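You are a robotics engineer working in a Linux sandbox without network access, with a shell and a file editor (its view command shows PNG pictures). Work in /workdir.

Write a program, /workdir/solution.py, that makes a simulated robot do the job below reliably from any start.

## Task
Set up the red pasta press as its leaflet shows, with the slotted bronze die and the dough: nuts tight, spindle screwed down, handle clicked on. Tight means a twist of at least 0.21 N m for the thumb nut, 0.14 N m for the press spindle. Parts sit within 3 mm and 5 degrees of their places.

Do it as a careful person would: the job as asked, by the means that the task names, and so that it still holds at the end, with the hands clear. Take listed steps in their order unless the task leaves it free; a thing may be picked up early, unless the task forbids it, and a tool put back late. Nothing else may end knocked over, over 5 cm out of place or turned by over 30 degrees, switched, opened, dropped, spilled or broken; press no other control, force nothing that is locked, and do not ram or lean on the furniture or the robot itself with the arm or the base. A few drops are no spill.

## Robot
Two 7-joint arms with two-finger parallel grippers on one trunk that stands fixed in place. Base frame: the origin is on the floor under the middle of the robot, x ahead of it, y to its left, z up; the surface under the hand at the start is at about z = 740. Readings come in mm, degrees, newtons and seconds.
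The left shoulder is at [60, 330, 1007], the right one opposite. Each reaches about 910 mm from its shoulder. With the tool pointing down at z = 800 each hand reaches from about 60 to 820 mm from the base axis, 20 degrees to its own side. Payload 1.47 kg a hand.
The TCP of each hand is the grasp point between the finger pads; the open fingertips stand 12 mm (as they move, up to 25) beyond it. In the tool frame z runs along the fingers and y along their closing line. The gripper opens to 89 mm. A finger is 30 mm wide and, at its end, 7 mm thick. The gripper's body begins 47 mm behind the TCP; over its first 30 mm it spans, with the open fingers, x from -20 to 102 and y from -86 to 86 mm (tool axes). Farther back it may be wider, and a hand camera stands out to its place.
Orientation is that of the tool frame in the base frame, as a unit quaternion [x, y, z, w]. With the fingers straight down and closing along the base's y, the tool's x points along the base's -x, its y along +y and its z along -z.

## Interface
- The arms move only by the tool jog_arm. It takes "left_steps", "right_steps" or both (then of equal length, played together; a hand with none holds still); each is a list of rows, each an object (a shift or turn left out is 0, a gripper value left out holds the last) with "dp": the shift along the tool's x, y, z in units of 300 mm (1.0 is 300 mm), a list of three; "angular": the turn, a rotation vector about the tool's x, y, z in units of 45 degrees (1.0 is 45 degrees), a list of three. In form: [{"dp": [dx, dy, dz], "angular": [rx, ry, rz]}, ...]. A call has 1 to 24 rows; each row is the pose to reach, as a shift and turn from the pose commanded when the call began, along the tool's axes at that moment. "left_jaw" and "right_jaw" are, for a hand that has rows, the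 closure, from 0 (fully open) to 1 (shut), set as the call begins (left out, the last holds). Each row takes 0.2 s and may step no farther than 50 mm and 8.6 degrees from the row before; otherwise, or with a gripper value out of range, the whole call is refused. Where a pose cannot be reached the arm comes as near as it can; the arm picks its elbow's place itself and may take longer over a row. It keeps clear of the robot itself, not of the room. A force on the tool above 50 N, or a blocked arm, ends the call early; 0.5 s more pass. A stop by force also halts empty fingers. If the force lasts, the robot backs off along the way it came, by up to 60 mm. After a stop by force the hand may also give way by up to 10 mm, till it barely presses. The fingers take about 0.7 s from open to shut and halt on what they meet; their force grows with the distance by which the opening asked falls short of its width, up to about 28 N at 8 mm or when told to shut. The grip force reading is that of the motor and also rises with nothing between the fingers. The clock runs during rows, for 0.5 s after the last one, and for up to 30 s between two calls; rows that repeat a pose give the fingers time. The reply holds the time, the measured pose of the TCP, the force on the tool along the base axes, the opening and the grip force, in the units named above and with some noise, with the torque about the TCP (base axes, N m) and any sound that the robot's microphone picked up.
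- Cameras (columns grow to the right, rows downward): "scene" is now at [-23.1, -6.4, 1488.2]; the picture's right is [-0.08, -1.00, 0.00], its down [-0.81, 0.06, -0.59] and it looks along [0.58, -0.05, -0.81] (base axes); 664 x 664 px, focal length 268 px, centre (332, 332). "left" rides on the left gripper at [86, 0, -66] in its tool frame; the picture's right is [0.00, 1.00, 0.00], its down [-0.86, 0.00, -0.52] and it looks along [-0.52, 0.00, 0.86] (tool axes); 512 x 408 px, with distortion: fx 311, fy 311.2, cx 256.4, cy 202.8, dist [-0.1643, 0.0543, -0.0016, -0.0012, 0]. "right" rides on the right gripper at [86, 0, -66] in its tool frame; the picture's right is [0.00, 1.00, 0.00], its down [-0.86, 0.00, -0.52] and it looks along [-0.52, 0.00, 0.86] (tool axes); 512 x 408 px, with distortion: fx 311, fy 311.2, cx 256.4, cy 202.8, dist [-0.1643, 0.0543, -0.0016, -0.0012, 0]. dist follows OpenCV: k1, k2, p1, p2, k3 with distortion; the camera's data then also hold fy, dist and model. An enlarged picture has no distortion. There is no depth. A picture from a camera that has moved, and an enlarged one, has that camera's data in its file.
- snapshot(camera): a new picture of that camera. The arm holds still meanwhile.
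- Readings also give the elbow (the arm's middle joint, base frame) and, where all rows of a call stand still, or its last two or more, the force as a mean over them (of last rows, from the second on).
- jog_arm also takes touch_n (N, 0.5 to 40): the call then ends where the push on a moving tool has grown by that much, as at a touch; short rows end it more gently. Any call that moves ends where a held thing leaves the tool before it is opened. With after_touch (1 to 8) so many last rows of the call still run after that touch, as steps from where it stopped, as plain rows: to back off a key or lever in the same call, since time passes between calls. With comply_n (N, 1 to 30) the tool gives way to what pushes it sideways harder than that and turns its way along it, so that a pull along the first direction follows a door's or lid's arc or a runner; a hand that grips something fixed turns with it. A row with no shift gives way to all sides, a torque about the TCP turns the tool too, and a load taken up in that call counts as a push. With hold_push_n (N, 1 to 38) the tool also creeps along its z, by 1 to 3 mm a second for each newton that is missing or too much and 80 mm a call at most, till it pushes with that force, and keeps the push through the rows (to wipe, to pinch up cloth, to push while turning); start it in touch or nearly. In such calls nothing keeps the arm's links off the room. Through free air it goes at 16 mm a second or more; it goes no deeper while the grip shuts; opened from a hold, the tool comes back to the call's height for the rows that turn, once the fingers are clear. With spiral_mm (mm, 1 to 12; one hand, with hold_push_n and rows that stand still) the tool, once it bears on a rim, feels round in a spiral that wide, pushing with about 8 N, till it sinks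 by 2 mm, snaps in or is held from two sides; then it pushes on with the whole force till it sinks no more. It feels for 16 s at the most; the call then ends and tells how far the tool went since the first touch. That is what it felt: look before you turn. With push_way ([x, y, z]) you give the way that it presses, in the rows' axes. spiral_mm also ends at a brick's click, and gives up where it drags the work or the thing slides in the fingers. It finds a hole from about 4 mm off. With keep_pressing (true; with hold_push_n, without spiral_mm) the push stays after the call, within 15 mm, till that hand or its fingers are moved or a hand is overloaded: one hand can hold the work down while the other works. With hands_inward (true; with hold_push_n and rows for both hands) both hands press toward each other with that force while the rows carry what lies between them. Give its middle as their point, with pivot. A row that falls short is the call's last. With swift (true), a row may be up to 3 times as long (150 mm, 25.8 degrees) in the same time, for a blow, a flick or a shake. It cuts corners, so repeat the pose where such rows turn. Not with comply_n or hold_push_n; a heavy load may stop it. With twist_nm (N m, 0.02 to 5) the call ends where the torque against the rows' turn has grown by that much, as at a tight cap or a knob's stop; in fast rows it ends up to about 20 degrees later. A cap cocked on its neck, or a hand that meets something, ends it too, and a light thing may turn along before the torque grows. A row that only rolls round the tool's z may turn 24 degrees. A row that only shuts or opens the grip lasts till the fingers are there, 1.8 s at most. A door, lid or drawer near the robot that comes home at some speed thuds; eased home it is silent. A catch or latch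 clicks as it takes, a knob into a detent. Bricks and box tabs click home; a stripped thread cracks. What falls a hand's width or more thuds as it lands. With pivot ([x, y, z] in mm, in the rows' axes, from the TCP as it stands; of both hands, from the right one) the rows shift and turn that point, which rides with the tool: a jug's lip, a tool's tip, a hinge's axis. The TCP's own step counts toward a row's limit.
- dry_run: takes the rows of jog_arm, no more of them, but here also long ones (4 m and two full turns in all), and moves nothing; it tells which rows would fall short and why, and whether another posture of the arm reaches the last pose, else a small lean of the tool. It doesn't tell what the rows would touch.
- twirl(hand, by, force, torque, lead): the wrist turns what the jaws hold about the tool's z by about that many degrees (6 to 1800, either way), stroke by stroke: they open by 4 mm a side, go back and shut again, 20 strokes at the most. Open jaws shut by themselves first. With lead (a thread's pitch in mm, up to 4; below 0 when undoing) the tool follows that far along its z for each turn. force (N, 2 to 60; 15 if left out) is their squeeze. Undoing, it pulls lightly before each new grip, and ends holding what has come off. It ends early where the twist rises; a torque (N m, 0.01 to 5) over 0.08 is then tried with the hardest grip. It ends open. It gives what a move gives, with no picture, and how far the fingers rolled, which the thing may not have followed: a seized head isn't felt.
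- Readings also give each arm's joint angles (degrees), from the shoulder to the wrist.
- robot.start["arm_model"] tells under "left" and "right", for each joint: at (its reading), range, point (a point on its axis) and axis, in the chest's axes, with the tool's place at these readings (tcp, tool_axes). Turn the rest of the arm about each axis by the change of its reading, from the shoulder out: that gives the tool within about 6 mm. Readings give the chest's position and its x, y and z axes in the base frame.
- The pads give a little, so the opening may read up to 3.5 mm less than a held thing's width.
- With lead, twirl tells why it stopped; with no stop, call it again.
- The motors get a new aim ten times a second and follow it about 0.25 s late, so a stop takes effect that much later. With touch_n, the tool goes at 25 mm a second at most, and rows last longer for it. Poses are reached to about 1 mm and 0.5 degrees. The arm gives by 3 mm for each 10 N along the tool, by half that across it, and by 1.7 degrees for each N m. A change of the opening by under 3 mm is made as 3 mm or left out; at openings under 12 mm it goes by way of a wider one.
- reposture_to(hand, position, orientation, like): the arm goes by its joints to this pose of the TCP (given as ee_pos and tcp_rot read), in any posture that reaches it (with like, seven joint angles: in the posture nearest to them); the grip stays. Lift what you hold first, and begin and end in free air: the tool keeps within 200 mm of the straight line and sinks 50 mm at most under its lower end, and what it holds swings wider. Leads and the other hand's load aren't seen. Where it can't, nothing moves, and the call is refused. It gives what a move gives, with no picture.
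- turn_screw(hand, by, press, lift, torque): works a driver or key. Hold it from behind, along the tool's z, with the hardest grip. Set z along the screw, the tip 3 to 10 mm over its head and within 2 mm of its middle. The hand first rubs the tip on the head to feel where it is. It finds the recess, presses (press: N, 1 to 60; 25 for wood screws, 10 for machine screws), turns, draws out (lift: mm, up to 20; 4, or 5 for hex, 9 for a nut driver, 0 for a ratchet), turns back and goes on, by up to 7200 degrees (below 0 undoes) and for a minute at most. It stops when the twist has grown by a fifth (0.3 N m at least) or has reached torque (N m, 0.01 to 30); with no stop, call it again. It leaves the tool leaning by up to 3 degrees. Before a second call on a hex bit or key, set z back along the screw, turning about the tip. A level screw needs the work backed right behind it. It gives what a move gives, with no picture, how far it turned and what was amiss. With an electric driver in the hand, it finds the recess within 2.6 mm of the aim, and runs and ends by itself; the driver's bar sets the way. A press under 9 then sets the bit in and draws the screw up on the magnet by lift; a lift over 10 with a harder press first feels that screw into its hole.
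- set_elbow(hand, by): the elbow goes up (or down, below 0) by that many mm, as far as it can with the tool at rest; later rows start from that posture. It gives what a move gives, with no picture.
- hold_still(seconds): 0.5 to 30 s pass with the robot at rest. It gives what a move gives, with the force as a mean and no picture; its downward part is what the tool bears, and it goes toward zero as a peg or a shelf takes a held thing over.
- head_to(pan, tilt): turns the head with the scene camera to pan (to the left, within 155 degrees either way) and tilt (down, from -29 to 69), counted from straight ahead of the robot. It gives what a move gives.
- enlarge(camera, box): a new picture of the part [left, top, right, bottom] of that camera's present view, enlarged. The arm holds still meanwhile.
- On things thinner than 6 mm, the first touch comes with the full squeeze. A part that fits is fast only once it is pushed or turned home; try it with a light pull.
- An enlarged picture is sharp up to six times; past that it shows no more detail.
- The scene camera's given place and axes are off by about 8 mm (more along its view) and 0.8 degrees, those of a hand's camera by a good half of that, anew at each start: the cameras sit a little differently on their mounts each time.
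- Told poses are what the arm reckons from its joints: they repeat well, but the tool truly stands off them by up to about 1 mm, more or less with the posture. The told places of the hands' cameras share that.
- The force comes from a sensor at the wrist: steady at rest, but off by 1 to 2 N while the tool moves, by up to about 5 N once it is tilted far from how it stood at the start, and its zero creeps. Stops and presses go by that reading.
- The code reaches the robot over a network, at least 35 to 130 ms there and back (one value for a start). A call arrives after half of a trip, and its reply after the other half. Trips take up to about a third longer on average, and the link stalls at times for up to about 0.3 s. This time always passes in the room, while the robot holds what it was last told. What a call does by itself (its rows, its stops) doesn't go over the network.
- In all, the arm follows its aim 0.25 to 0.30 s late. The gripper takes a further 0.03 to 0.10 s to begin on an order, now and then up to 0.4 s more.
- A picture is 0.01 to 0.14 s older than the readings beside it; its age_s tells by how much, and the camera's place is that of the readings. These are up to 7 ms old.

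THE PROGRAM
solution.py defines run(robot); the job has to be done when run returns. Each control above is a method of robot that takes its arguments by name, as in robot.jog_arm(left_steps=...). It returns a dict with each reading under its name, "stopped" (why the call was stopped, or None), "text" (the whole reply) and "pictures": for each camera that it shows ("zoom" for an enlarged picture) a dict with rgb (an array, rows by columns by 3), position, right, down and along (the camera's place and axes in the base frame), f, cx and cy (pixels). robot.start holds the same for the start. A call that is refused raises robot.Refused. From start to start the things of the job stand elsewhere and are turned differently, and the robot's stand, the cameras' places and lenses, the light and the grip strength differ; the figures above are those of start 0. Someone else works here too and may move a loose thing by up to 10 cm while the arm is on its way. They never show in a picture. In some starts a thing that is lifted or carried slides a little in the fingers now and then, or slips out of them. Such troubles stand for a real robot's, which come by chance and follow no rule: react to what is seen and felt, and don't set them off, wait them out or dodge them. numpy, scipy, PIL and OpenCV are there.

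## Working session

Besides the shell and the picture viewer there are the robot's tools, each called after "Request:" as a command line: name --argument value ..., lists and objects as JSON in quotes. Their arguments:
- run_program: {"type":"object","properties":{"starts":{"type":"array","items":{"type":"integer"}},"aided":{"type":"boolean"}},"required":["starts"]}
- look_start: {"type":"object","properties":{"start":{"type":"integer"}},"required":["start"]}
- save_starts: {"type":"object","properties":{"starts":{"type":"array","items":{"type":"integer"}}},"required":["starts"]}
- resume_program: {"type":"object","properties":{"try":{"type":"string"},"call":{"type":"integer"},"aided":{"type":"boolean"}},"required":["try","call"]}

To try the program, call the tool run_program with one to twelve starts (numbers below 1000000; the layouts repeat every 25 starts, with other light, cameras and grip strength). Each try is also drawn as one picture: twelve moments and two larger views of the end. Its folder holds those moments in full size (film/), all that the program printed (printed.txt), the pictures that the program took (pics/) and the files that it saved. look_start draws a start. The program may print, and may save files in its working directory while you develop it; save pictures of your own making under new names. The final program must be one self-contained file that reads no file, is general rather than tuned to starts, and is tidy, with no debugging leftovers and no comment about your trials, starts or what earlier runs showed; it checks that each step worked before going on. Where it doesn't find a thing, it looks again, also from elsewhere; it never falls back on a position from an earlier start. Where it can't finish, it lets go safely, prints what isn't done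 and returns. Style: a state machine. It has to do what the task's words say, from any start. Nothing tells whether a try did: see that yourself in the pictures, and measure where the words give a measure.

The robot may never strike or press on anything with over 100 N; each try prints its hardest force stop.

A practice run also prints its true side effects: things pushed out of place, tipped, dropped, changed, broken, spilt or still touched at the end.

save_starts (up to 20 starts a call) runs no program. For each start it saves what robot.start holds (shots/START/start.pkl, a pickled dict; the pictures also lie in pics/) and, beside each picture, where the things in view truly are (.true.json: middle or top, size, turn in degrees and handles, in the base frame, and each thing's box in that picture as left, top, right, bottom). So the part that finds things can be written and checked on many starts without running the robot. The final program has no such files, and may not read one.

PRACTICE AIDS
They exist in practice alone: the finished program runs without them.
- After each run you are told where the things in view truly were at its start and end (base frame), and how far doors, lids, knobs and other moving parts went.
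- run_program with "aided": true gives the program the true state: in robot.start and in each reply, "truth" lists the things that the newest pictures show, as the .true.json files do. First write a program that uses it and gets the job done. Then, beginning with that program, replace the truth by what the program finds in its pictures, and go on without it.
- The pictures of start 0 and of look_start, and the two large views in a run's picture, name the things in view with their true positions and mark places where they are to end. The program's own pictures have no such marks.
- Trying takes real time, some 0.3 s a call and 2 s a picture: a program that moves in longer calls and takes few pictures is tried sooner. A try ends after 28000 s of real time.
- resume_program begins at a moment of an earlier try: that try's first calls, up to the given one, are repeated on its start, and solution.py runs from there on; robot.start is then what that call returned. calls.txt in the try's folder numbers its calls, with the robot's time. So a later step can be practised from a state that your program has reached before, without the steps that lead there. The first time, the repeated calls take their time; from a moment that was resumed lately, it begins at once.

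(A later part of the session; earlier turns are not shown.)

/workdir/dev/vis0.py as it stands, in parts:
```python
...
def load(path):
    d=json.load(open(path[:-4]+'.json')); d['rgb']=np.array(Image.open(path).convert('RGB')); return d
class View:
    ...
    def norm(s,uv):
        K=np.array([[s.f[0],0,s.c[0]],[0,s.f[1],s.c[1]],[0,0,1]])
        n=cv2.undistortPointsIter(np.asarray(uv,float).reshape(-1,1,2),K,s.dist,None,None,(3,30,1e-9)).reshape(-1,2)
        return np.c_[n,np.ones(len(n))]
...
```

View /tmp/m.png

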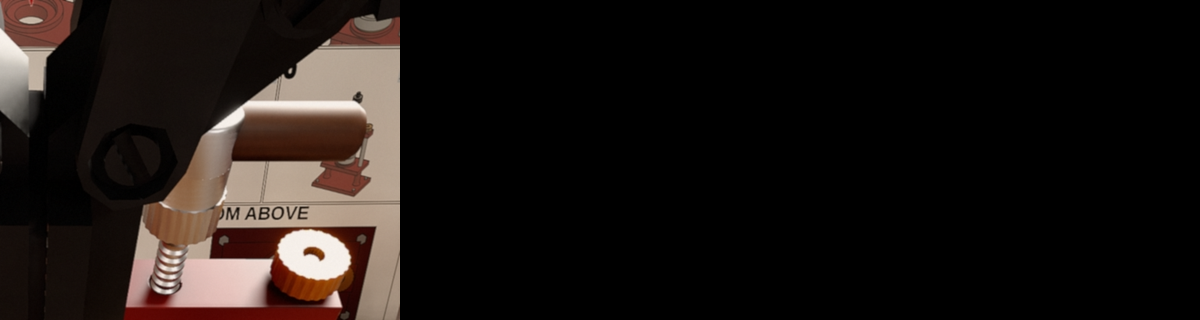

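```bash
cd /workdir; ls; ls dev runs shots; cat dev/lib0.py; cat dev/kin.py
```

```text
dev
pics
runs
shots
solution.py
start0
dev:
kin.py
last.sh
lib0.py
mont.py
vis0.py

runs:
002_start0
003_start0
004_start0
005_start0
006_start0
007_start0
008_start0
009_start0
010_start0
011_start0
012_start0
013_start0
014_start0
015_start0

shots:
0
1
10
11
12
2
3
4
5
6
7
8
9
import time, pickle
import numpy as np
from scipy.spatial.transform import Rotation as Rot
np.set_printoptions(precision=2, suppress=True, linewidth=200)
DOWN = np.array([[-1.,0,0],[0,1,0],[0,0,-1]])
def Rz(a): return Rot.from_euler('z',a,degrees=True).as_matrix()
def Ry(a): return Rot.from_euler('y',a,degrees=True).as_matrix()
def Rx(a): return Rot.from_euler('x',a,degrees=True).as_matrix()
def down(yaw=0., pitch=0.): return Rz(yaw)@Ry(-pitch)@DOWN
CAM = np.array([86.,0,-66]); CAMAX=np.array([-0.5168,0,0.8561])
class Arm:
    def __init__(s, robot, side):
        s.r=robot; s.side=side; s.read(robot.start); s.sync()
    def sync(s):
        s.p=s.mp.copy(); s.R=s.mR.copy(); y=np.degrees(np.arctan2(-s.R[0,1],s.R[1,1])); g=1 if s.side=='left' else -1; s.yaw=g*((g*y+40)%360-40)
    def read(s, rep):
        s.rep=rep
        s.mp=np.array(rep[s.side+'_ee_pos']); s.mR=Rot.from_quat(rep[s.side+'_tcp_rot']).as_matrix()
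        s.f=np.array(rep[s.side+'_force']); s.tq=np.array(rep[s.side+'_torque']); s.w=rep[s.side+'_gripper_width']; s.ff=rep[s.side+'_finger_force']; s.q=np.array(rep[s.side+'_joint angles'])
    def rows(s, p, R, step=45., astep=8., hold=0):
        d=s.R.T@(np.array(p,float)-s.p); rv=Rot.from_matrix(s.R.T@R).as_rotvec(degrees=True)
        n=int(max(1,np.ceil(np.linalg.norm(d)/step),np.ceil(np.linalg.norm(rv)/astep)))
        return [(d*i/n, rv*i/n) for i in range(1,n+1)]+[(d,rv)]*hold
    def go(s, p=None, R=None, jaw=None, step=45., astep=8., hold=0, quiet=False, **kw):
        p=s.p if p is None else np.array(p,float); R=s.R if R is None else R
        while True:
            rows=s.rows(p,R,step,astep,hold); part=rows[:24]
            a={s.side+'_steps':[{'dp':list(map(float,d/300)),'angular':list(map(float,r/45))} for d,r in part]}
            if jaw is not None: a[s.side+'_jaw']=float(jaw)
            t0=time.time()
            rep=s.r.jog_arm(**a,**kw); s.read(rep)
            d,r=part[-1]
            s.p=s.p+s.R@d; s.R=s.R@Rot.from_rotvec(r,degrees=True).as_matrix()
            if not quiet: s.show('err',np.round(s.mp-s.p,1), (rep['stopped'] or '')[:70])
            if rep['stopped'] or 'short' in rep['text'] or np.linalg.norm(s.mp-s.p)>12 or Rot.from_matrix(s.mR@s.R.T).magnitude()>0.04:
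                if not rep['stopped']: extra(rep)
                s.p=s.mp.copy(); s.R=s.mR.copy(); return rep
            if len(rows)<=24: return rep
    def show(s,*a): print(s.side[0],s.rep['t'],s.mp,'f',s.f,'tz',s.tq[2],'w',s.w,s.ff,*a)
    def look(s, target, dist, yaw=0., pitch=0.):
        R=down(yaw,pitch); p=np.array(target,float)-R@CAMAX*dist-R@CAM
        return s.go(p,R)
def zoom_at(robot, cam, pic, P, half):
    d=np.array(P,float)-np.array(pic['position']); z=d@np.array(pic['along'])
    u=pic['cx']+pic['f']*(d@np.array(pic['right']))/z; v=pic['cy']+pic['f']*(d@np.array(pic['down']))/z
    h=half*pic['f']/z; H,W=pic['rgb'].shape[:2]
    return robot.enlarge(camera=cam, box=[int(max(0,u-h)),int(max(0,v-h)),int(min(W,u+h)),int(min(H,v+h))])
def tip(w): return 12+np.sqrt(55**2-(w/2-9)**2)-42.04
def jaw(w): return float(np.clip(1-w/88.9,0,1))
def truth(robot,name,cam='scene'):
    r=robot.snapshot(camera=cam)
    for t in r.get('truth',[]):
        if name in t['name']: print('   TRUTH',{k:v for k,v in t.items() if k not in('size','box')})
def extra(rep):
    l=[l for l in rep['text'].split('\n') if not l.startswith(('left_','right_','chest','head','t:','truth','left joints','right joints')) and 'as much as was asked' not in l]
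    if l: print('   >>',l)
def turn_to(A,yaw,p=None):
    p=A.p.copy() if p is None else np.array(p,float); p0=A.p.copy(); y0=A.yaw; n=int(abs(yaw-y0)//150)+1
    for i in range(1,n+1): A.go(p0+(p-p0)*i/n,down(y0+(yaw-y0)*i/n))
    A.yaw=yaw
def shot(A,P,half):
    A.r.hold_still(seconds=0.5); pic=A.r.snapshot(camera=A.side)['pictures'][A.side]; zoom_at(A.r,A.side,pic,P,half)
def pick(A,xy,ztip,w,yaw,soft=None,high=1000):
    A.go([A.p[0],A.p[1],max(A.p[2],high)])
    turn_to(A,yaw,[xy[0],xy[1],high]); z=ztip+tip(w)
    A.go([xy[0],xy[1],z+40],jaw=jaw(w+16),hold=2,quiet=True)
    A.go([xy[0],xy[1],z],touch_n=4)
    extra(A.go(jaw=1 if soft is None else jaw(soft),hold=3))
    A.go([xy[0],xy[1],z+30],hold=3)
    shot(A,A.p+[0,0,-25],45)
    A.go([xy[0],xy[1],high]); return z
import numpy as np, pickle
from scipy.spatial.transform import Rotation as Rot
import cv2
class Kin:
    def __init__(s, m, chest):
        s.at=np.radians(m['at']); s.lim=np.radians(m['range']); s.pt=np.array(m['point'])+chest; s.ax=np.array(m['axis']); s.ax/=np.linalg.norm(s.ax,axis=1)[:,None]
        s.tcp=np.array(m['tcp'])+chest; s.R0=np.array(m['tool_axes']).T
    def fk(s,q):
        R=np.eye(3); t=np.zeros(3); P=[];A=[]
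        for i in range(7):
            P.append(R@s.pt[i]+t); A.append(R@s.ax[i])
            Ri=cv2.Rodrigues(s.ax[i]*(q[i]-s.at[i]))[0]
            t=t+R@(s.pt[i]-Ri@s.pt[i]); R=R@Ri
        return R@s.tcp+t, R@s.R0, np.array(P), np.array(A)
    def ik(s,p,R,q,it=60):
        q=np.array(q,float)
        for k in range(it):
            p0,R0,P,A=s.fk(q)
            e=np.r_[p-p0, 200*cv2.Rodrigues(R@R0.T)[0].ravel()]
            if np.linalg.norm(e)<0.2: break
            J=np.r_[np.cross(A,p0-P).T,200*A.T]
            dq=J.T@np.linalg.solve(J@J.T+25*np.eye(6),e)
            dq*=min(1,0.3/np.abs(dq).max())
            q=np.clip(q+dq,s.lim[:,0],s.lim[:,1])
        return q,np.linalg.norm(e)
```

```bash
cd /workdir; cat dev/vis0.py; cat dev/mont.py; cat dev/last.sh; cat shots/0/pics/*scene*.true.json | head -150
```

```text
import json, glob, os, numpy as np, cv2
from PIL import Image
from scipy.optimize import least_squares
np.set_printoptions(precision=2, suppress=True, linewidth=200)
def rot(v): return cv2.Rodrigues(np.asarray(v,float))[0]
def load(path):
    d=json.load(open(path[:-4]+'.json')); d['rgb']=np.array(Image.open(path).convert('RGB')); return d
class View:
    def __init__(s,pic,delta=np.zeros(6)):
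        s.rgb=pic['rgb']; s.p0=np.array(pic['position'],float)
        R=np.array([pic['right'],pic['down'],pic['along']],float).T; u,_,vt=np.linalg.svd(R); s.R0=u@vt
        s.f=np.array([pic['f'],pic.get('fy',pic['f'])]); s.c=np.array([pic['cx'],pic['cy']])-0.5; s.dist=np.array(pic.get('dist',[0]*5),float)
        s.set(delta)
    def set(s,d):
        s.p=s.p0+s.R0@d[:3]; s.R=s.R0@rot(np.radians(d[3:6]))
    def project(s,P):
        c=(np.asarray(P,float)-s.p)@s.R; x=c[...,0]/c[...,2]; y=c[...,1]/c[...,2]
        k1,k2,p1,p2,k3=s.dist; r=x*x+y*y; g=1+r*(k1+r*(k2+r*k3))
        return np.stack([x*g+2*p1*x*y+p2*(r+2*x*x), y*g+p1*(r+2*y*y)+2*p2*x*y],-1)*s.f+s.c
    def norm(s,uv):
        K=np.array([[s.f[0],0,s.c[0]],[0,s.f[1],s.c[1]],[0,0,1]])
        n=cv2.undistortPointsIter(np.asarray(uv,float).reshape(-1,1,2),K,s.dist,None,None,(3,30,1e-9)).reshape(-1,2)
        return np.c_[n,np.ones(len(n))]
    def on_plane(s,uv,z):
        d=s.norm(uv)@s.R.T; return s.p+d*((z-s.p[2])/d[:,2])[:,None]
def matches(views):
    sift=cv2.SIFT_create(contrastThreshold=0.015,enable_precise_upscale=True)
    F=[]
    for v in views:
        k,d=sift.detectAndCompute(cv2.cvtColor(v.rgb,cv2.COLOR_RGB2GRAY),None)
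        F.append((v.norm(np.array([x.pt for x in k])) if len(k)>2 else None,d))
    M=[]
    for i in range(len(views)):
        for j in range(i):
            if F[i][0] is None or F[j][0] is None or np.linalg.norm(views[i].p0-views[j].p0)<20: continue
            m=cv2.BFMatcher().knnMatch(F[i][1],F[j][1],k=2)
            m=[a for a,b in m if a.distance<0.75*b.distance]
            if len(m)>=5: M.append((i,j,F[i][0][[a.queryIdx for a in m]],F[j][0][[a.trainIdx for a in m]]))
    return M
def gaps(views,M,d):
    for v in views: v.set(d)
    out=[]
    for i,j,a,b in M:
        A=a@views[i].R.T; B=b@views[j].R.T; t=views[j].p-views[i].p
        n=np.cross(A,B); nn=np.linalg.norm(n,axis=1)
        e=(n@t); g=np.sqrt(np.sum(np.cross(t,A)**2,1)+np.sum(np.cross(t,B)**2,1))
        out.append(e/g*311)
    return out
DR=np.array([3.91,1.66,4.72,.24,.24,-.11]); DL=np.array([1.53,5.09,-.62,.21,-.41,.04])
def tri(obs):
    A=np.zeros((3,3)); b=np.zeros(3)
    for v,uv in obs:
        d=(v.norm([uv])@v.R.T)[0]; d/=np.linalg.norm(d); M=np.eye(3)-np.outer(d,d); A+=M; b+=M@v.p
    return np.linalg.solve(A,b)
def circ(c,r,n=72,axis=(0,0,1)):
    a=np.linspace(0,2*np.pi,n); ax=np.array(axis,float); u=np.cross(ax,[1,0,0] if abs(ax[0])<.9 else [0,1,0]); u/=np.linalg.norm(u); w=np.cross(ax,u)
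    return np.array(c)+r*(np.cos(a)[:,None]*u+np.sin(a)[:,None]*w)
def overlay(v,curves,S=2,gain=1.0):
    im=cv2.resize(np.clip(v.rgb*gain,0,255).astype(np.uint8),None,fx=S,fy=S,interpolation=cv2.INTER_CUBIC)
    for c in curves:
        for u in (v.project(c)+.5)*S-.5:
            if np.all(np.abs(u)<5000): cv2.circle(im,(int(round(u[0]*8)),int(round(u[1]*8))),6,(0,255,0),-1,cv2.LINE_AA,3)
    return im
def sheet(ims,cols,out='/tmp/m.png'):
    h=max(i.shape[0] for i in ims); w=max(i.shape[1] for i in ims)
    W=np.zeros((h*((len(ims)+cols-1)//cols),w*cols,3),np.uint8)
    for k,i in enumerate(ims): W[(k//cols)*h:(k//cols)*h+i.shape[0],(k%cols)*w:(k%cols)*w+i.shape[1]]=i
    Image.fromarray(W).save(out)
def edge_img(v):
    if not hasattr(v,'lab'):
        v.lab=cv2.GaussianBlur(np.log(v.rgb.astype(np.float32)+12),(0,0),0.8)
    return v.lab
def snap(v,P,T,reach):
    uv=v.project(P); t=v.project(P+0.01*T)-uv; n=np.c_[-t[:,1],t[:,0]]; n/=np.linalg.norm(n,axis=1)[:,None]+1e-12
    s=np.arange(-reach-1,reach+1.01,.5); g=(uv[:,None]+s[None,:,None]*n[:,None]).astype(np.float32)
    pr=cv2.remap(edge_img(v),g[...,0],g[...,1],cv2.INTER_LINEAR,borderMode=cv2.BORDER_REPLICATE)
    d=np.linalg.norm(pr[:,2:]-pr[:,:-2],axis=2); s=s[1:-1]
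    pk=(d[:,1:-1]>=d[:,:-2])&(d[:,1:-1]>d[:,2:])
    k=np.argmax(pk*d[:,1:-1]*np.exp(-(s[1:-1]/reach)**2),1)+1; i=np.arange(len(k))
    a,b,c=d[i,k-1],d[i,k],d[i,k+1]; off=s[k]+.25*(a-c)/np.minimum(a-2*b+c,-1e-6)
    H,W=v.rgb.shape[:2]; ok=pk[i,k-1]&(uv[:,0]>2)&(uv[:,0]<W-3)&(uv[:,1]>2)&(uv[:,1]<H-3)
    return uv+off[:,None]*n,n,ok*np.minimum(b/0.08,1)
def fit_circle(views,x0,free=(0,1,2,3),reaches=(8,5,3,3,2),arc=None):
    x=np.array(x0,float); a=np.linspace(0,2*np.pi,120,endpoint=False); U=np.c_[np.cos(a),np.sin(a),0*a]; T=np.c_[-np.sin(a),np.cos(a),0*a]; free=list(free)
    for re in reaches:
        S=[snap(v,x[:3]+x[3]*U,T,re) for v in views]
        def res(y):
            z=x.copy(); z[free]=y
            return np.concatenate([w*np.sum((v.project(z[:3]+z[3]*U)-e)*n,1) for v,(e,n,w) in zip(views,S)])
        r=least_squares(res,x[free],loss='cauchy',f_scale=re/4); x[free]=r.x
    return x, np.median(np.abs(r.fun[r.fun!=0]))
def V(n,d,run='004_start0'): return View(load(glob.glob(f'/workdir/runs/{run}/pics/{n:03d}_*.png')[0]),d)
import sys
from PIL import Image
def mont(files, cols, out='/tmp/m.png', w=None, rot=False):
    ims=[Image.open(f).convert('RGB') for f in files]
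    if rot: ims=[i.rotate(180) for i in ims]
    if w: ims=[i.resize((w,int(i.height*w/i.width)),Image.LANCZOS) for i in ims]
    cw=max(i.width for i in ims); ch=max(i.height for i in ims)
    W=Image.new('RGB',(cw*cols,ch*((len(ims)+cols-1)//cols)))
    for k,i in enumerate(ims): W.paste(i,((k%cols)*cw,(k//cols)*ch))
    W.save(out)
if __name__=='__main__':
    a=sys.argv[1:]; rot='-r' in a; a=[x for x in a if x!='-r']
    mont(a[2:],int(a[0]),w=int(a[1]) or None,rot=rot)
#!/bin/bash
ls -d /workdir/runs/* | tail -1
{"time_s": 0.0, "things": [{"name": "slotted bronze die", "centre": [590.0, 172.0, 749.0], "size": [50.0, 50.0, 18.0], "yaw": 7.0, "tilt": 0, "foot_top_z": [740.0, 758.0], "box": [264, 309, 279, 323]}, {"name": "press barrel", "centre": [673.0, 192.0, 777.0], "size": [58.0, 58.0, 75.0], "yaw": -169.0, "tilt": 0, "foot_top_z": [740.0, 815.0], "box": [256, 281, 275, 306]}, {"name": "pasta dough", "centre": [717.0, 64.0, 765.0], "size": [39.0, 39.0, 50.0], "yaw": -72.0, "tilt": 0, "foot_top_z": [740.0, 790.0], "box": [294, 277, 306, 293]}, {"name": "press piston", "centre": [477.0, 146.0, 754.0], "size": [41.0, 41.0, 28.0], "yaw": 152.0, "tilt": 0, "foot_top_z": [740.0, 768.0], "box": [271, 336, 284, 348]}, {"name": "press bridge", "centre": [377.0, -6.0, 747.0], "size": [140.0, 28.0, 14.0], "yaw": 24.0, "tilt": 0, "foot_top_z": [740.0, 754.0], "box": [311, 345, 340, 385]}, {"name": "thumb nut", "centre": [566.0, -137.0, 773.0], "size": [28.0, 28.0, 15.0], "yaw": 100.0, "tilt": 0, "foot_top_z": [766.0, 781.0], "box": [354, 305, 362, 314]}, {"name": "thumb nut", "centre": [577.0, -196.0, 773.0], "size": [28.0, 28.0, 15.0], "yaw": 100.0, "tilt": 0, "foot_top_z": [766.0, 781.0], "box": [370, 302, 379, 310]}, {"name": "press spindle", "centre": [476.0, -170.0, 752.0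], "size": [28.0, 28.0, 76.0], "yaw": -179.0, "tilt": 81, "foot_top_z": [727.0, 776.0], "box": [361, 327, 382, 340]}, {"name": "press handle", "centre": [709.0, -141.0, 781.0], "size": [104.0, 26.0, 30.0], "yaw": -80.0, "tilt": 0, "foot_top_z": [766.0, 796.0], "box": [340, 274, 368, 285]}, {"name": "four-hole die", "centre": [495.0, 230.0, 749.0], "size": [50.0, 50.0, 18.0], "yaw": -90.0, "tilt": 0, "foot_top_z": [740.0, 758.0], "box": [244, 332, 261, 347]}, {"name": "smoked duck chunk", "centre": [499.0, 324.0, 762.0], "size": [32.0, 24.0, 26.0], "yaw": 87.0, "tilt": 90, "foot_top_z": [750.0, 774.0], "box": [217, 333, 228, 343]}, {"name": "smoked duck chunk", "centre": [573.0, 324.0, 762.0], "size": [32.0, 24.0, 26.0], "yaw": 77.0, "tilt": 90, "foot_top_z": [750.0, 774.0], "box": [220, 315, 231, 326]}, {"name": "press parts block", "centre": [640.0, -154.0, 758.0], "size": [100.0, 190.0, 36.0], "yaw": -80.0, "tilt": 0, "foot_top_z": [740.0, 776.0], "box": [339, 279, 382, 322]}]}
```

View /workdir/start0/pics/000_scene.png

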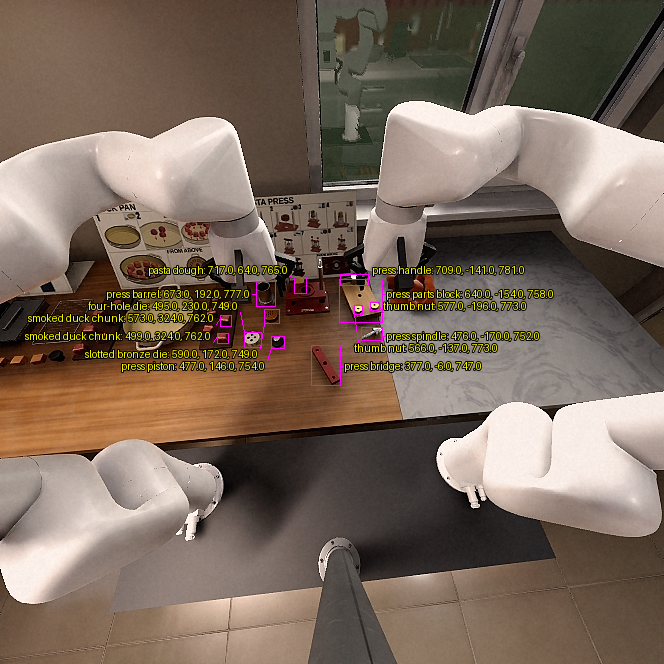

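```bash
cd /workdir; ls shots/1 shots/1/pics; python3 - <<'E'
import json,glob
for s in range(13):
    T={}
    for f in glob.glob(f'shots/{s}/pics/*.true.json'):
        for t in json.load(open(f))['things']:
            T[(t['name'],tuple(t['centre']))]=t
    print(s, '; '.join(f"{k[0].replace('press ','')[:9]} {int(k[1][0])},{int(k[1][1])} y{int(t['yaw'])}" for k,t in sorted(T.items())))
E
python3 - <<'E'
import pickle
d=pickle.load(open('/workdir/shots/1/start.pkl','rb'))
print(d.keys()); print(d['arm_model']); print(d['text'])
E
```

```text
shots/1:
pics
start.pkl

shots/1/pics:
000_left.json
000_left.png
000_left.true.json
000_right.json
000_right.png
000_right.true.json
000_scene.json
000_scene.png
000_scene.true.json
0 four-hole 495,230 y-90; pasta dou 717,64 y-72; barrel 673,192 y-169; bridge 377,-6 y24; handle 709,-141 y-80; parts blo 640,-154 y-80; piston 477,146 y152; spindle 476,-170 y-179; slotted b 590,172 y7; smoked du 499,324 y87; smoked du 573,324 y77; thumb nut 566,-137 y100; thumb nut 577,-196 y100
1 four-hole 495,230 y-90; pasta dou 719,142 y8; barrel 421,50 y-94; bridge 517,80 y112; handle 716,-139 y-101; piston 407,-58 y47; slotted b 620,190 y-179; thumb nut 573,-141 y79; thumb nut 584,-82 y79
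2 four-hole 495,280 y-90; pasta dou 458,-141 y155; barrel 710,255 y-84; bridge 432,214 y-89; handle 690,-89 y-91; piston 558,67 y86; spindle 484,54 y88; slotted b 590,261 y119; thumb nut 549,-116 y89; thumb nut 551,-56 y89
3 four-hole 495,280 y-90; pasta dou 440,63 y92; barrel 608,279 y163; bridge 722,113 y77; handle 725,-70 y-90; piston 539,58 y-32; spindle 550,-158 y-5; slotted b 550,180 y-171; thumb nut 585,-100 y90; thumb nut 585,-40 y90
4 four-hole 545,180 y-90; pasta dou 571,113 y-114; barrel 754,184 y-94; bridge 500,-66 y-176; handle 734,-199 y-102; piston 563,18 y116; spindle 509,-152 y136; slotted b 678,184 y-78; smoked du 549,274 y87; thumb nut 591,-198 y78; thumb nut 604,-140 y78
5 four-hole 495,130 y-90; pasta dou 573,97 y24; barrel 709,76 y-27; bridge 512,-63 y-66; handle 712,-273 y-102; piston 493,-299 y-5; spindle 734,-15 y-14; slotted b 387,-38 y-27; smoked du 499,224 y87; smoked du 536,276 y-103; smoked du 573,224 y77; thumb nut 568,-272 y78; thumb nut 581,-214 y78
6 pasta dou 363,113 y140; barrel 681,206 y-68; bridge 363,-83 y115; handle 640,-126 y-64; piston 512,95 y58; spindle 383,34 y-45; slotted b 721,47 y-149; thumb nut 501,-159 y116; thumb nut 527,-213 y116
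7 four-hole 495,130 y-90; pasta dou 708,109 y153; barrel 626,54 y144; bridge 435,-61 y20; handle 725,-220 y-90; piston 499,-168 y110; spindle 429,-233 y-170; slotted b 577,155 y-86; smoked du 499,224 y87; smoked du 536,276 y-103; smoked du 573,224 y77; thumb nut 585,-250 y90; thumb nut 585,-190 y90
8 four-hole 495,230 y-90; pasta dou 535,105 y-170; barrel 667,203 y82; bridge 439,97 y125; handle 627,-138 y-77; parts blo 559,-154 y-77; piston 524,-21 y24; spindle 721,85 y57; slotted b 572,220 y-114; thumb nut 484,-140 y103; thumb nut 497,-199 y103
9 four-hole 495,230 y-90; pasta dou 613,168 y26; barrel 523,142 y-6; bridge 435,54 y-6; handle 719,-114 y-89; parts blo 649,-115 y-89; piston 365,-18 y43; spindle 550,-196 y-35; slotted b 690,152 y119; smoked du 499,324 y87; smoked du 536,376 y-103; smoked du 573,324 y77; thumb nut 579,-145 y91; thumb nut 579,-85 y91
dict_keys(['stopped', 'text', 't', 'left_ee_pos', 'left_tcp_rot', 'left_force', 'left_torque', 'left_gripper_width', 'left_finger_force', 'left_joint angles', 'left_elbow', 'right_ee_pos', 'right_tcp_rot', 'right_force', 'right_torque', 'right_gripper_width', 'right_finger_force', 'right_joint angles', 'right_elbow', 'chest position', 'chest axes', 'head pan, tilt', 'pictures', 'arm_model'])
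{'left': {'at': [62.1, -25.86, -22.66, 106.49, -9.75, 97.52, -139.78], 'range': [[-175.0, 175.0], [-116.0, 118.0], [-175.0, 175.0], [-3.0, 181.0], [-175.0, 175.0], [-95.0, 178.0], [-175.0, 175.0]], 'point': [[60.0, 330.0, 0.0], [60.0, 330.0, 0.0], [0.2, 442.9, 263.7], [38.5, 413.9, 284.8], [298.6, 211.0, 405.2], [298.6, 211.0, 405.2], [356.6, 162.0, 308.2]], 'axis': [[0.0, 0.0, -1.0], [0.8838, 0.4679, 0.0], [0.2041, -0.3855, -0.8999], [0.6534, 0.7381, -0.168], [-0.7569, 0.6403, -0.1304], [0.6459, 0.7635, 0.0], [0.0004, -0.0002, 1.0]], 'slides': [False, False, False, False, False, False, False], 'tcp': [356.5, 162.0, 158.4], 'tool_axes': [[-1.0, 0.0001, 0.0004], [0.0001, 1.0, 0.0002], [-0.0004, 0.0002, -1.0]]}, 'right': {'at': [47.41, -16.03, -10.04, 104.19, -2.82, 91.87, -142.4], 'range': [[-175.0, 175.0], [-116.0, 118.0], [-175.0, 175.0], [-3.0, 181.0], [-175.0, 175.0], [-95.0, 178.0], [-175.0, 175.0]], 'point': [[60.0, -330.0, 0.0], [60.0, -330.0, 0.0], [5.2, -389.6, 281.6], [45.6, -359.2, 295.9], [317.2, -154.2, 382.8], [317.2, -154.2, 382.8], [377.0, -108.1, 285.5]], 'axis': [[0.0, 0.0, 1.0], [-0.7362, 0.6768, 0.0], [-0.1869, -0.2033, 0.9611], [-0.6115, 0.7898, 0.0481], [0.7912, 0.6109, 0.0279], [-0.6111, 0.7915, -0.001], [-0.0032, -0.0037, -1.0]], 'slides': [False, False, False, False, False, False, False], 'tcp': [376.6, -108.7, 135.7], 'tool_axes': [[-1.0, -0.0012, 0.0032], [-0.0012, 1.0, -0.0037], [-0.0032, -0.0037, -1.0]]}}
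t: 0.0
left_ee_pos: [356.4, 161.8, 1165.4]
left_tcp_rot: [0.0, 1.0, 0.0, 0.0]
left_force: [0.0, 0.0, 0.0]
left_torque: [0.0, 0.0, 0.0]
left_gripper_width: 88.8
left_finger_force: 0.0
left_joint angles: [62.1, -25.9, -22.7, 106.5, -9.8, 97.5, -139.8]
left_elbow: [38.0, 414.0, 1292.0]
right_ee_pos: [376.5, -108.9, 1142.6]
right_tcp_rot: [-0.001, 1.0, -0.002, -0.002]
right_force: [0.0, 0.0, 0.0]
right_torque: [0.0, 0.0, 0.0]
right_gripper_width: 88.8
right_finger_force: 0.1
right_joint angles: [47.4, -16.0, -10.0, 104.2, -2.8, 91.9, -142.4]
right_elbow: [46.0, -359.0, 1303.0]
chest position: [0.2, 0.0, 1006.9]
chest axes: [[1.0, 0.0, 0.0], [0.0, 1.0, 0.0], [0.0, 0.0, 1.0]]
head pan, tilt: [4.7, 44.0]Traceback (most recent call last):
  File "<stdin>", line 7, in <module>
  File "<stdin>", line 7, in <genexpr>
KeyError: 'yaw'
```

```bash
mkdir -p /workdir/dev/src; cd /workdir/dev; cat > survey0.py <<'E'
import numpy as np, cv2, pickle
def rot(v): return cv2.Rodrigues(np.radians(np.asarray(v,float)))[0]
def rotvec(R):
    from scipy.spatial.transform import Rotation
    return Rotation.from_matrix(R).as_rotvec(degrees=True)
from scipy.spatial.transform import Rotation
DOWN=np.diag([-1.,1,-1])
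def tool(yaw,pitch=0): return rot((0,0,yaw))@rot((0,-pitch,0))@DOWN
class Arm:
    def __init__(s,robot,side):
        s.robot,s.side=robot,side; s.sign=1 if side=='left' else -1
        s.shoulder=np.array(robot.start['arm_model'][side]['point'][0])+robot.start['chest position']
        s.read(robot.start); s.sync()
    def read(s,r):
        s.mp=np.array(r[s.side+'_ee_pos']); s.mR=Rotation.from_quat(r[s.side+'_tcp_rot']).as_matrix(); s.q=r[s.side+'_joint angles']; s.el=r[s.side+'_elbow']; s.t=r['t']
    def sync(s): s.p,s.R=s.mp.copy(),s.mR.copy()
    def coords(s,p,R):
        z=R[:,2]; ax=np.cross([0,0,-1],z); n=np.linalg.norm(ax)
        lean=ax/max(n,1e-9)*np.degrees(np.arctan2(n,-z[2])); F=rot(-lean)@R@DOWN
        az=np.degrees(np.arctan2(*(p-s.shoulder)[1::-1])); yaw=np.degrees(np.arctan2(F[1,0],F[0,0]))
        return np.r_[p,lean[:2],az+(yaw-az)%360]
    def go(s,p,R):
        a,b=s.coords(s.p,s.R),s.coords(np.array(p,float),R); d=b-a
        n=int(max(np.linalg.norm(d[:3])/45,np.linalg.norm(d[3:])/7.5))+1
        C=[a+d*i/n for i in range(1,n+1)]+[b,b]
        while C:
            part,C=C[:18],C[18:]
            P=[(c[:3],rot((c[3],c[4],0))@tool(c[5])) for c in part]
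            r=s.robot.jog_arm(**{s.side+'_steps':[{'dp':(s.R.T@(p-s.p)/300).tolist(),'angular':(rotvec(s.R.T@R)/45).tolist()} for p,R in P]})
            s.read(r); s.p,s.R=P[-1]
            if r['stopped'] or 'short' in r['text']: print('!!',r['stopped'],[l for l in r['text'].split('\n') if 'short' in l]); break
        e=np.linalg.norm(s.mp-s.p)
        s.read(s.robot.hold_still(seconds=0.5))
        if VERB: print(s.side[0],s.t,np.round(s.mp),'e %.1f %.1f %.2f'%(e,np.linalg.norm(s.mp-s.p),np.linalg.norm(rotvec(s.mR.T@s.R))),np.round(s.q),np.round(s.el))
        s.sync()
    def eye(s,c,yaw,pitch):
        R=tool(yaw*s.sign,pitch); s.go(np.array(c)*[1,s.sign,1]-R@[86,0,-66],R)
VERB=True
VIEWS=[((400,80,1150),10,0),((540,30,1150),90,-10),((450,190,1130),170,-31),((690,190,1140),170,-31),((690,10,1140),150,-31),((500,0,1130),170,-25),((600,300,1120),270,0)]
def run(robot):
    L,R=Arm(robot,'left'),Arm(robot,'right')
    park=lambda A:A.go([380,380*A.sign,1130],tool(180*A.sign))
    park(R)
    for A in (L,R):
        for c,yaw,pitch in VIEWS:
            A.eye(c,yaw,pitch)
            robot.snapshot(camera=A.side)
        park(A)
    robot.snapshot(camera='scene')
E
cp survey0.py ../solution.py
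```

```text
(no output)
```

Request:
run_program --starts '[1]'

```text
start 1: the program ran to its end; ended at 74 s after 51 calls; force stops 0; side effects: none; picture: runs/016_start1/film.png
truly, at the start (base frame, mm): slotted bronze die middle [620.0, 190.0, 749.0], turned -179.0 degrees; press barrel middle [421.0, 50.0, 777.0], turned -94.0 degrees; pasta dough middle [719.0, 142.0, 765.0], turned 8.0 degrees; press piston middle [407.0, -58.0, 754.0], turned 47.0 degrees; press bridge middle [517.0, 80.0, 747.0], turned 112.0 degrees; thumb nut middle [584.0, -82.0, 773.0], turned 79.0 degrees; thumb nut middle [573.0, -141.0, 773.0], turned 79.0 degrees; press handle middle [716.0, -139.0, 781.0], turned -101.0 degrees; four-hole die middle [495.0, 230.0, 749.0], turned -90.0 degrees
truly, at the end (base frame, mm): slotted bronze die middle [620.0, 190.0, 749.0], turned -179.0 degrees; press barrel middle [421.0, 50.0, 777.0], turned -94.0 degrees; pasta dough middle [719.0, 142.0, 765.0], turned 8.0 degrees; press piston middle [407.0, -58.0, 754.0], turned 47.0 degrees; press bridge middle [517.0, 80.0, 747.0], turned 112.0 degrees; thumb nut middle [584.0, -82.0, 773.0], turned 79.0 degrees; thumb nut middle [573.0, -141.0, 773.0], turned 79.0 degrees; press spindle middle [702.0, 72.0, 756.0], turned 9.0 degrees; press handle middle [716.0, -139.0, 781.0], turned -101.0 degrees; smoked duck chunk middle [499.0, 324.0, 762.0], turned 87.0 degrees; smoked duck chunk middle [536.0, 376.0, 762.0], turned -103.0 degrees; smoked duck chunk middle [573.0, 324.0, 762.0], turned 77.0 degrees; four-hole die middle [495.0, 230.0, 749.0], turned -90.0 degrees; smoked duck chunk middle [610.0, 376.0, 762.0], turned 104.0 degrees; narrow walnut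 board middle [610.0, 350.0, 745.0], turned -90.0 degrees
r 7.7 [ 380. -380. 1130.] e 0.5 0.4 0.26 [  1. -29.  -6. 117.  -3.  92.  -5.] [ -35. -337. 1289.]
l 10.6 [ 485.   96. 1084.] e 0.9 0.9 0.21 [  59.    2.  -31.   96.    1.   83. -142.] [ 111.  297. 1298.]
l 15.0 [ 539.  103. 1070.] e 0.8 0.7 0.34 [ 53.   8. -34.  93.  14.  77. -74.] [ 133.  282. 1291.]
l 19.6 [ 411.  196. 1029.] e 0.6 0.6 0.16 [ 35. -43. -10. 154. -23.  41.  30.] [ -68.  432. 1255.]
l 22.9 [ 651.  197. 1039.] e 0.3 0.3 0.16 [ 40.   4. -28. 112.   1.  33.   2.] [ 129.  304. 1295.]
l 25.9 [ 656.   30. 1038.] e 0.6 0.7 0.25 [ 41.  16. -17.  98.  11.  36. -10.] [ 168.  255. 1274.]
l 29.1 [ 451.    9. 1034.] e 0.5 0.4 0.15 [ 60. -10. -15. 124. -22.  47.  47.] [  71.  337. 1304.]
l 34.1 [ 600.  213. 1055.] e 1.1 1.2 0.49 [ 37.  17. -30.  83.   8.  82.  97.] [ 179.  273. 1274.]
l 38.6 [ 379.  380. 1128.] e 2.2 2.2 0.41 [ 43. -37. -33. 116. -20.  96.  14.] [ -26.  448. 1266.]
r 46.0 [ 484.  -95. 1085.] e 0.9 1.0 0.31 [  33.    2.   -4.   96.    0.   83. -141.] [ 113. -300. 1298.]
r 50.4 [ 541. -103. 1070.] e 0.9 0.8 0.56 [ 29.   7.  -8.  93.  11.  76. -72.] [ 139. -295. 1292.]
r 54.9 [ 411. -197. 1029.] e 0.3 0.3 0.45 [ 18. -43.   5. 154.  -5.  39.  16.] [ -95. -375. 1257.]
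r 58.3 [ 650. -197. 1040.] e 1.2 1.6 0.09 [ 14.   4.  -1. 113.  -3.  32.   5.] [ 129. -314. 1296.]
r 61.4 [ 656.  -30. 1040.] e 0.7 0.5 0.29 [20. 16.  7. 97. -1. 36. -3.] [ 180. -280. 1275.]
r 64.5 [ 451.  -10. 1034.] e 1.1 1.0 0.45 [ 30. -10.  14. 124. -16.  45.  42.] [  52. -320. 1304.]
r 69.5 [ 600. -214. 1053.] e 0.9 0.8 0.23 [ 14.  15.  -2.  84.   1.  81. 102.] [ 182. -302. 1277.]
r 74.3 [ 380. -380. 1130.] e 0.7 0.7 0.32 [ 14. -30. -16. 116.  -8.  93.   0.] [ -34. -368. 1287.]
```

```bash
cd /workdir; ls runs/016_start1/pics | head -40; python3 dev/mont.py 4 480 $(ls runs/016_start1/pics/*.png | grep -v 000_ | head -14)
```

```text
000_left.json
000_left.png
000_right.json
000_right.png
000_scene.json
000_scene.png
007_left.json
007_left.png
011_left.json
011_left.png
015_left.json
015_left.png
018_left.json
018_left.png
022_left.json
022_left.png
025_left.json
025_left.png
029_left.json
029_left.png
037_right.json
037_right.png
041_right.json
041_right.png
044_right.json
044_right.png
048_right.json
048_right.png
051_right.json
051_right.png
055_right.json
055_right.png
059_right.json
059_right.png
062_scene.json
062_scene.png
```

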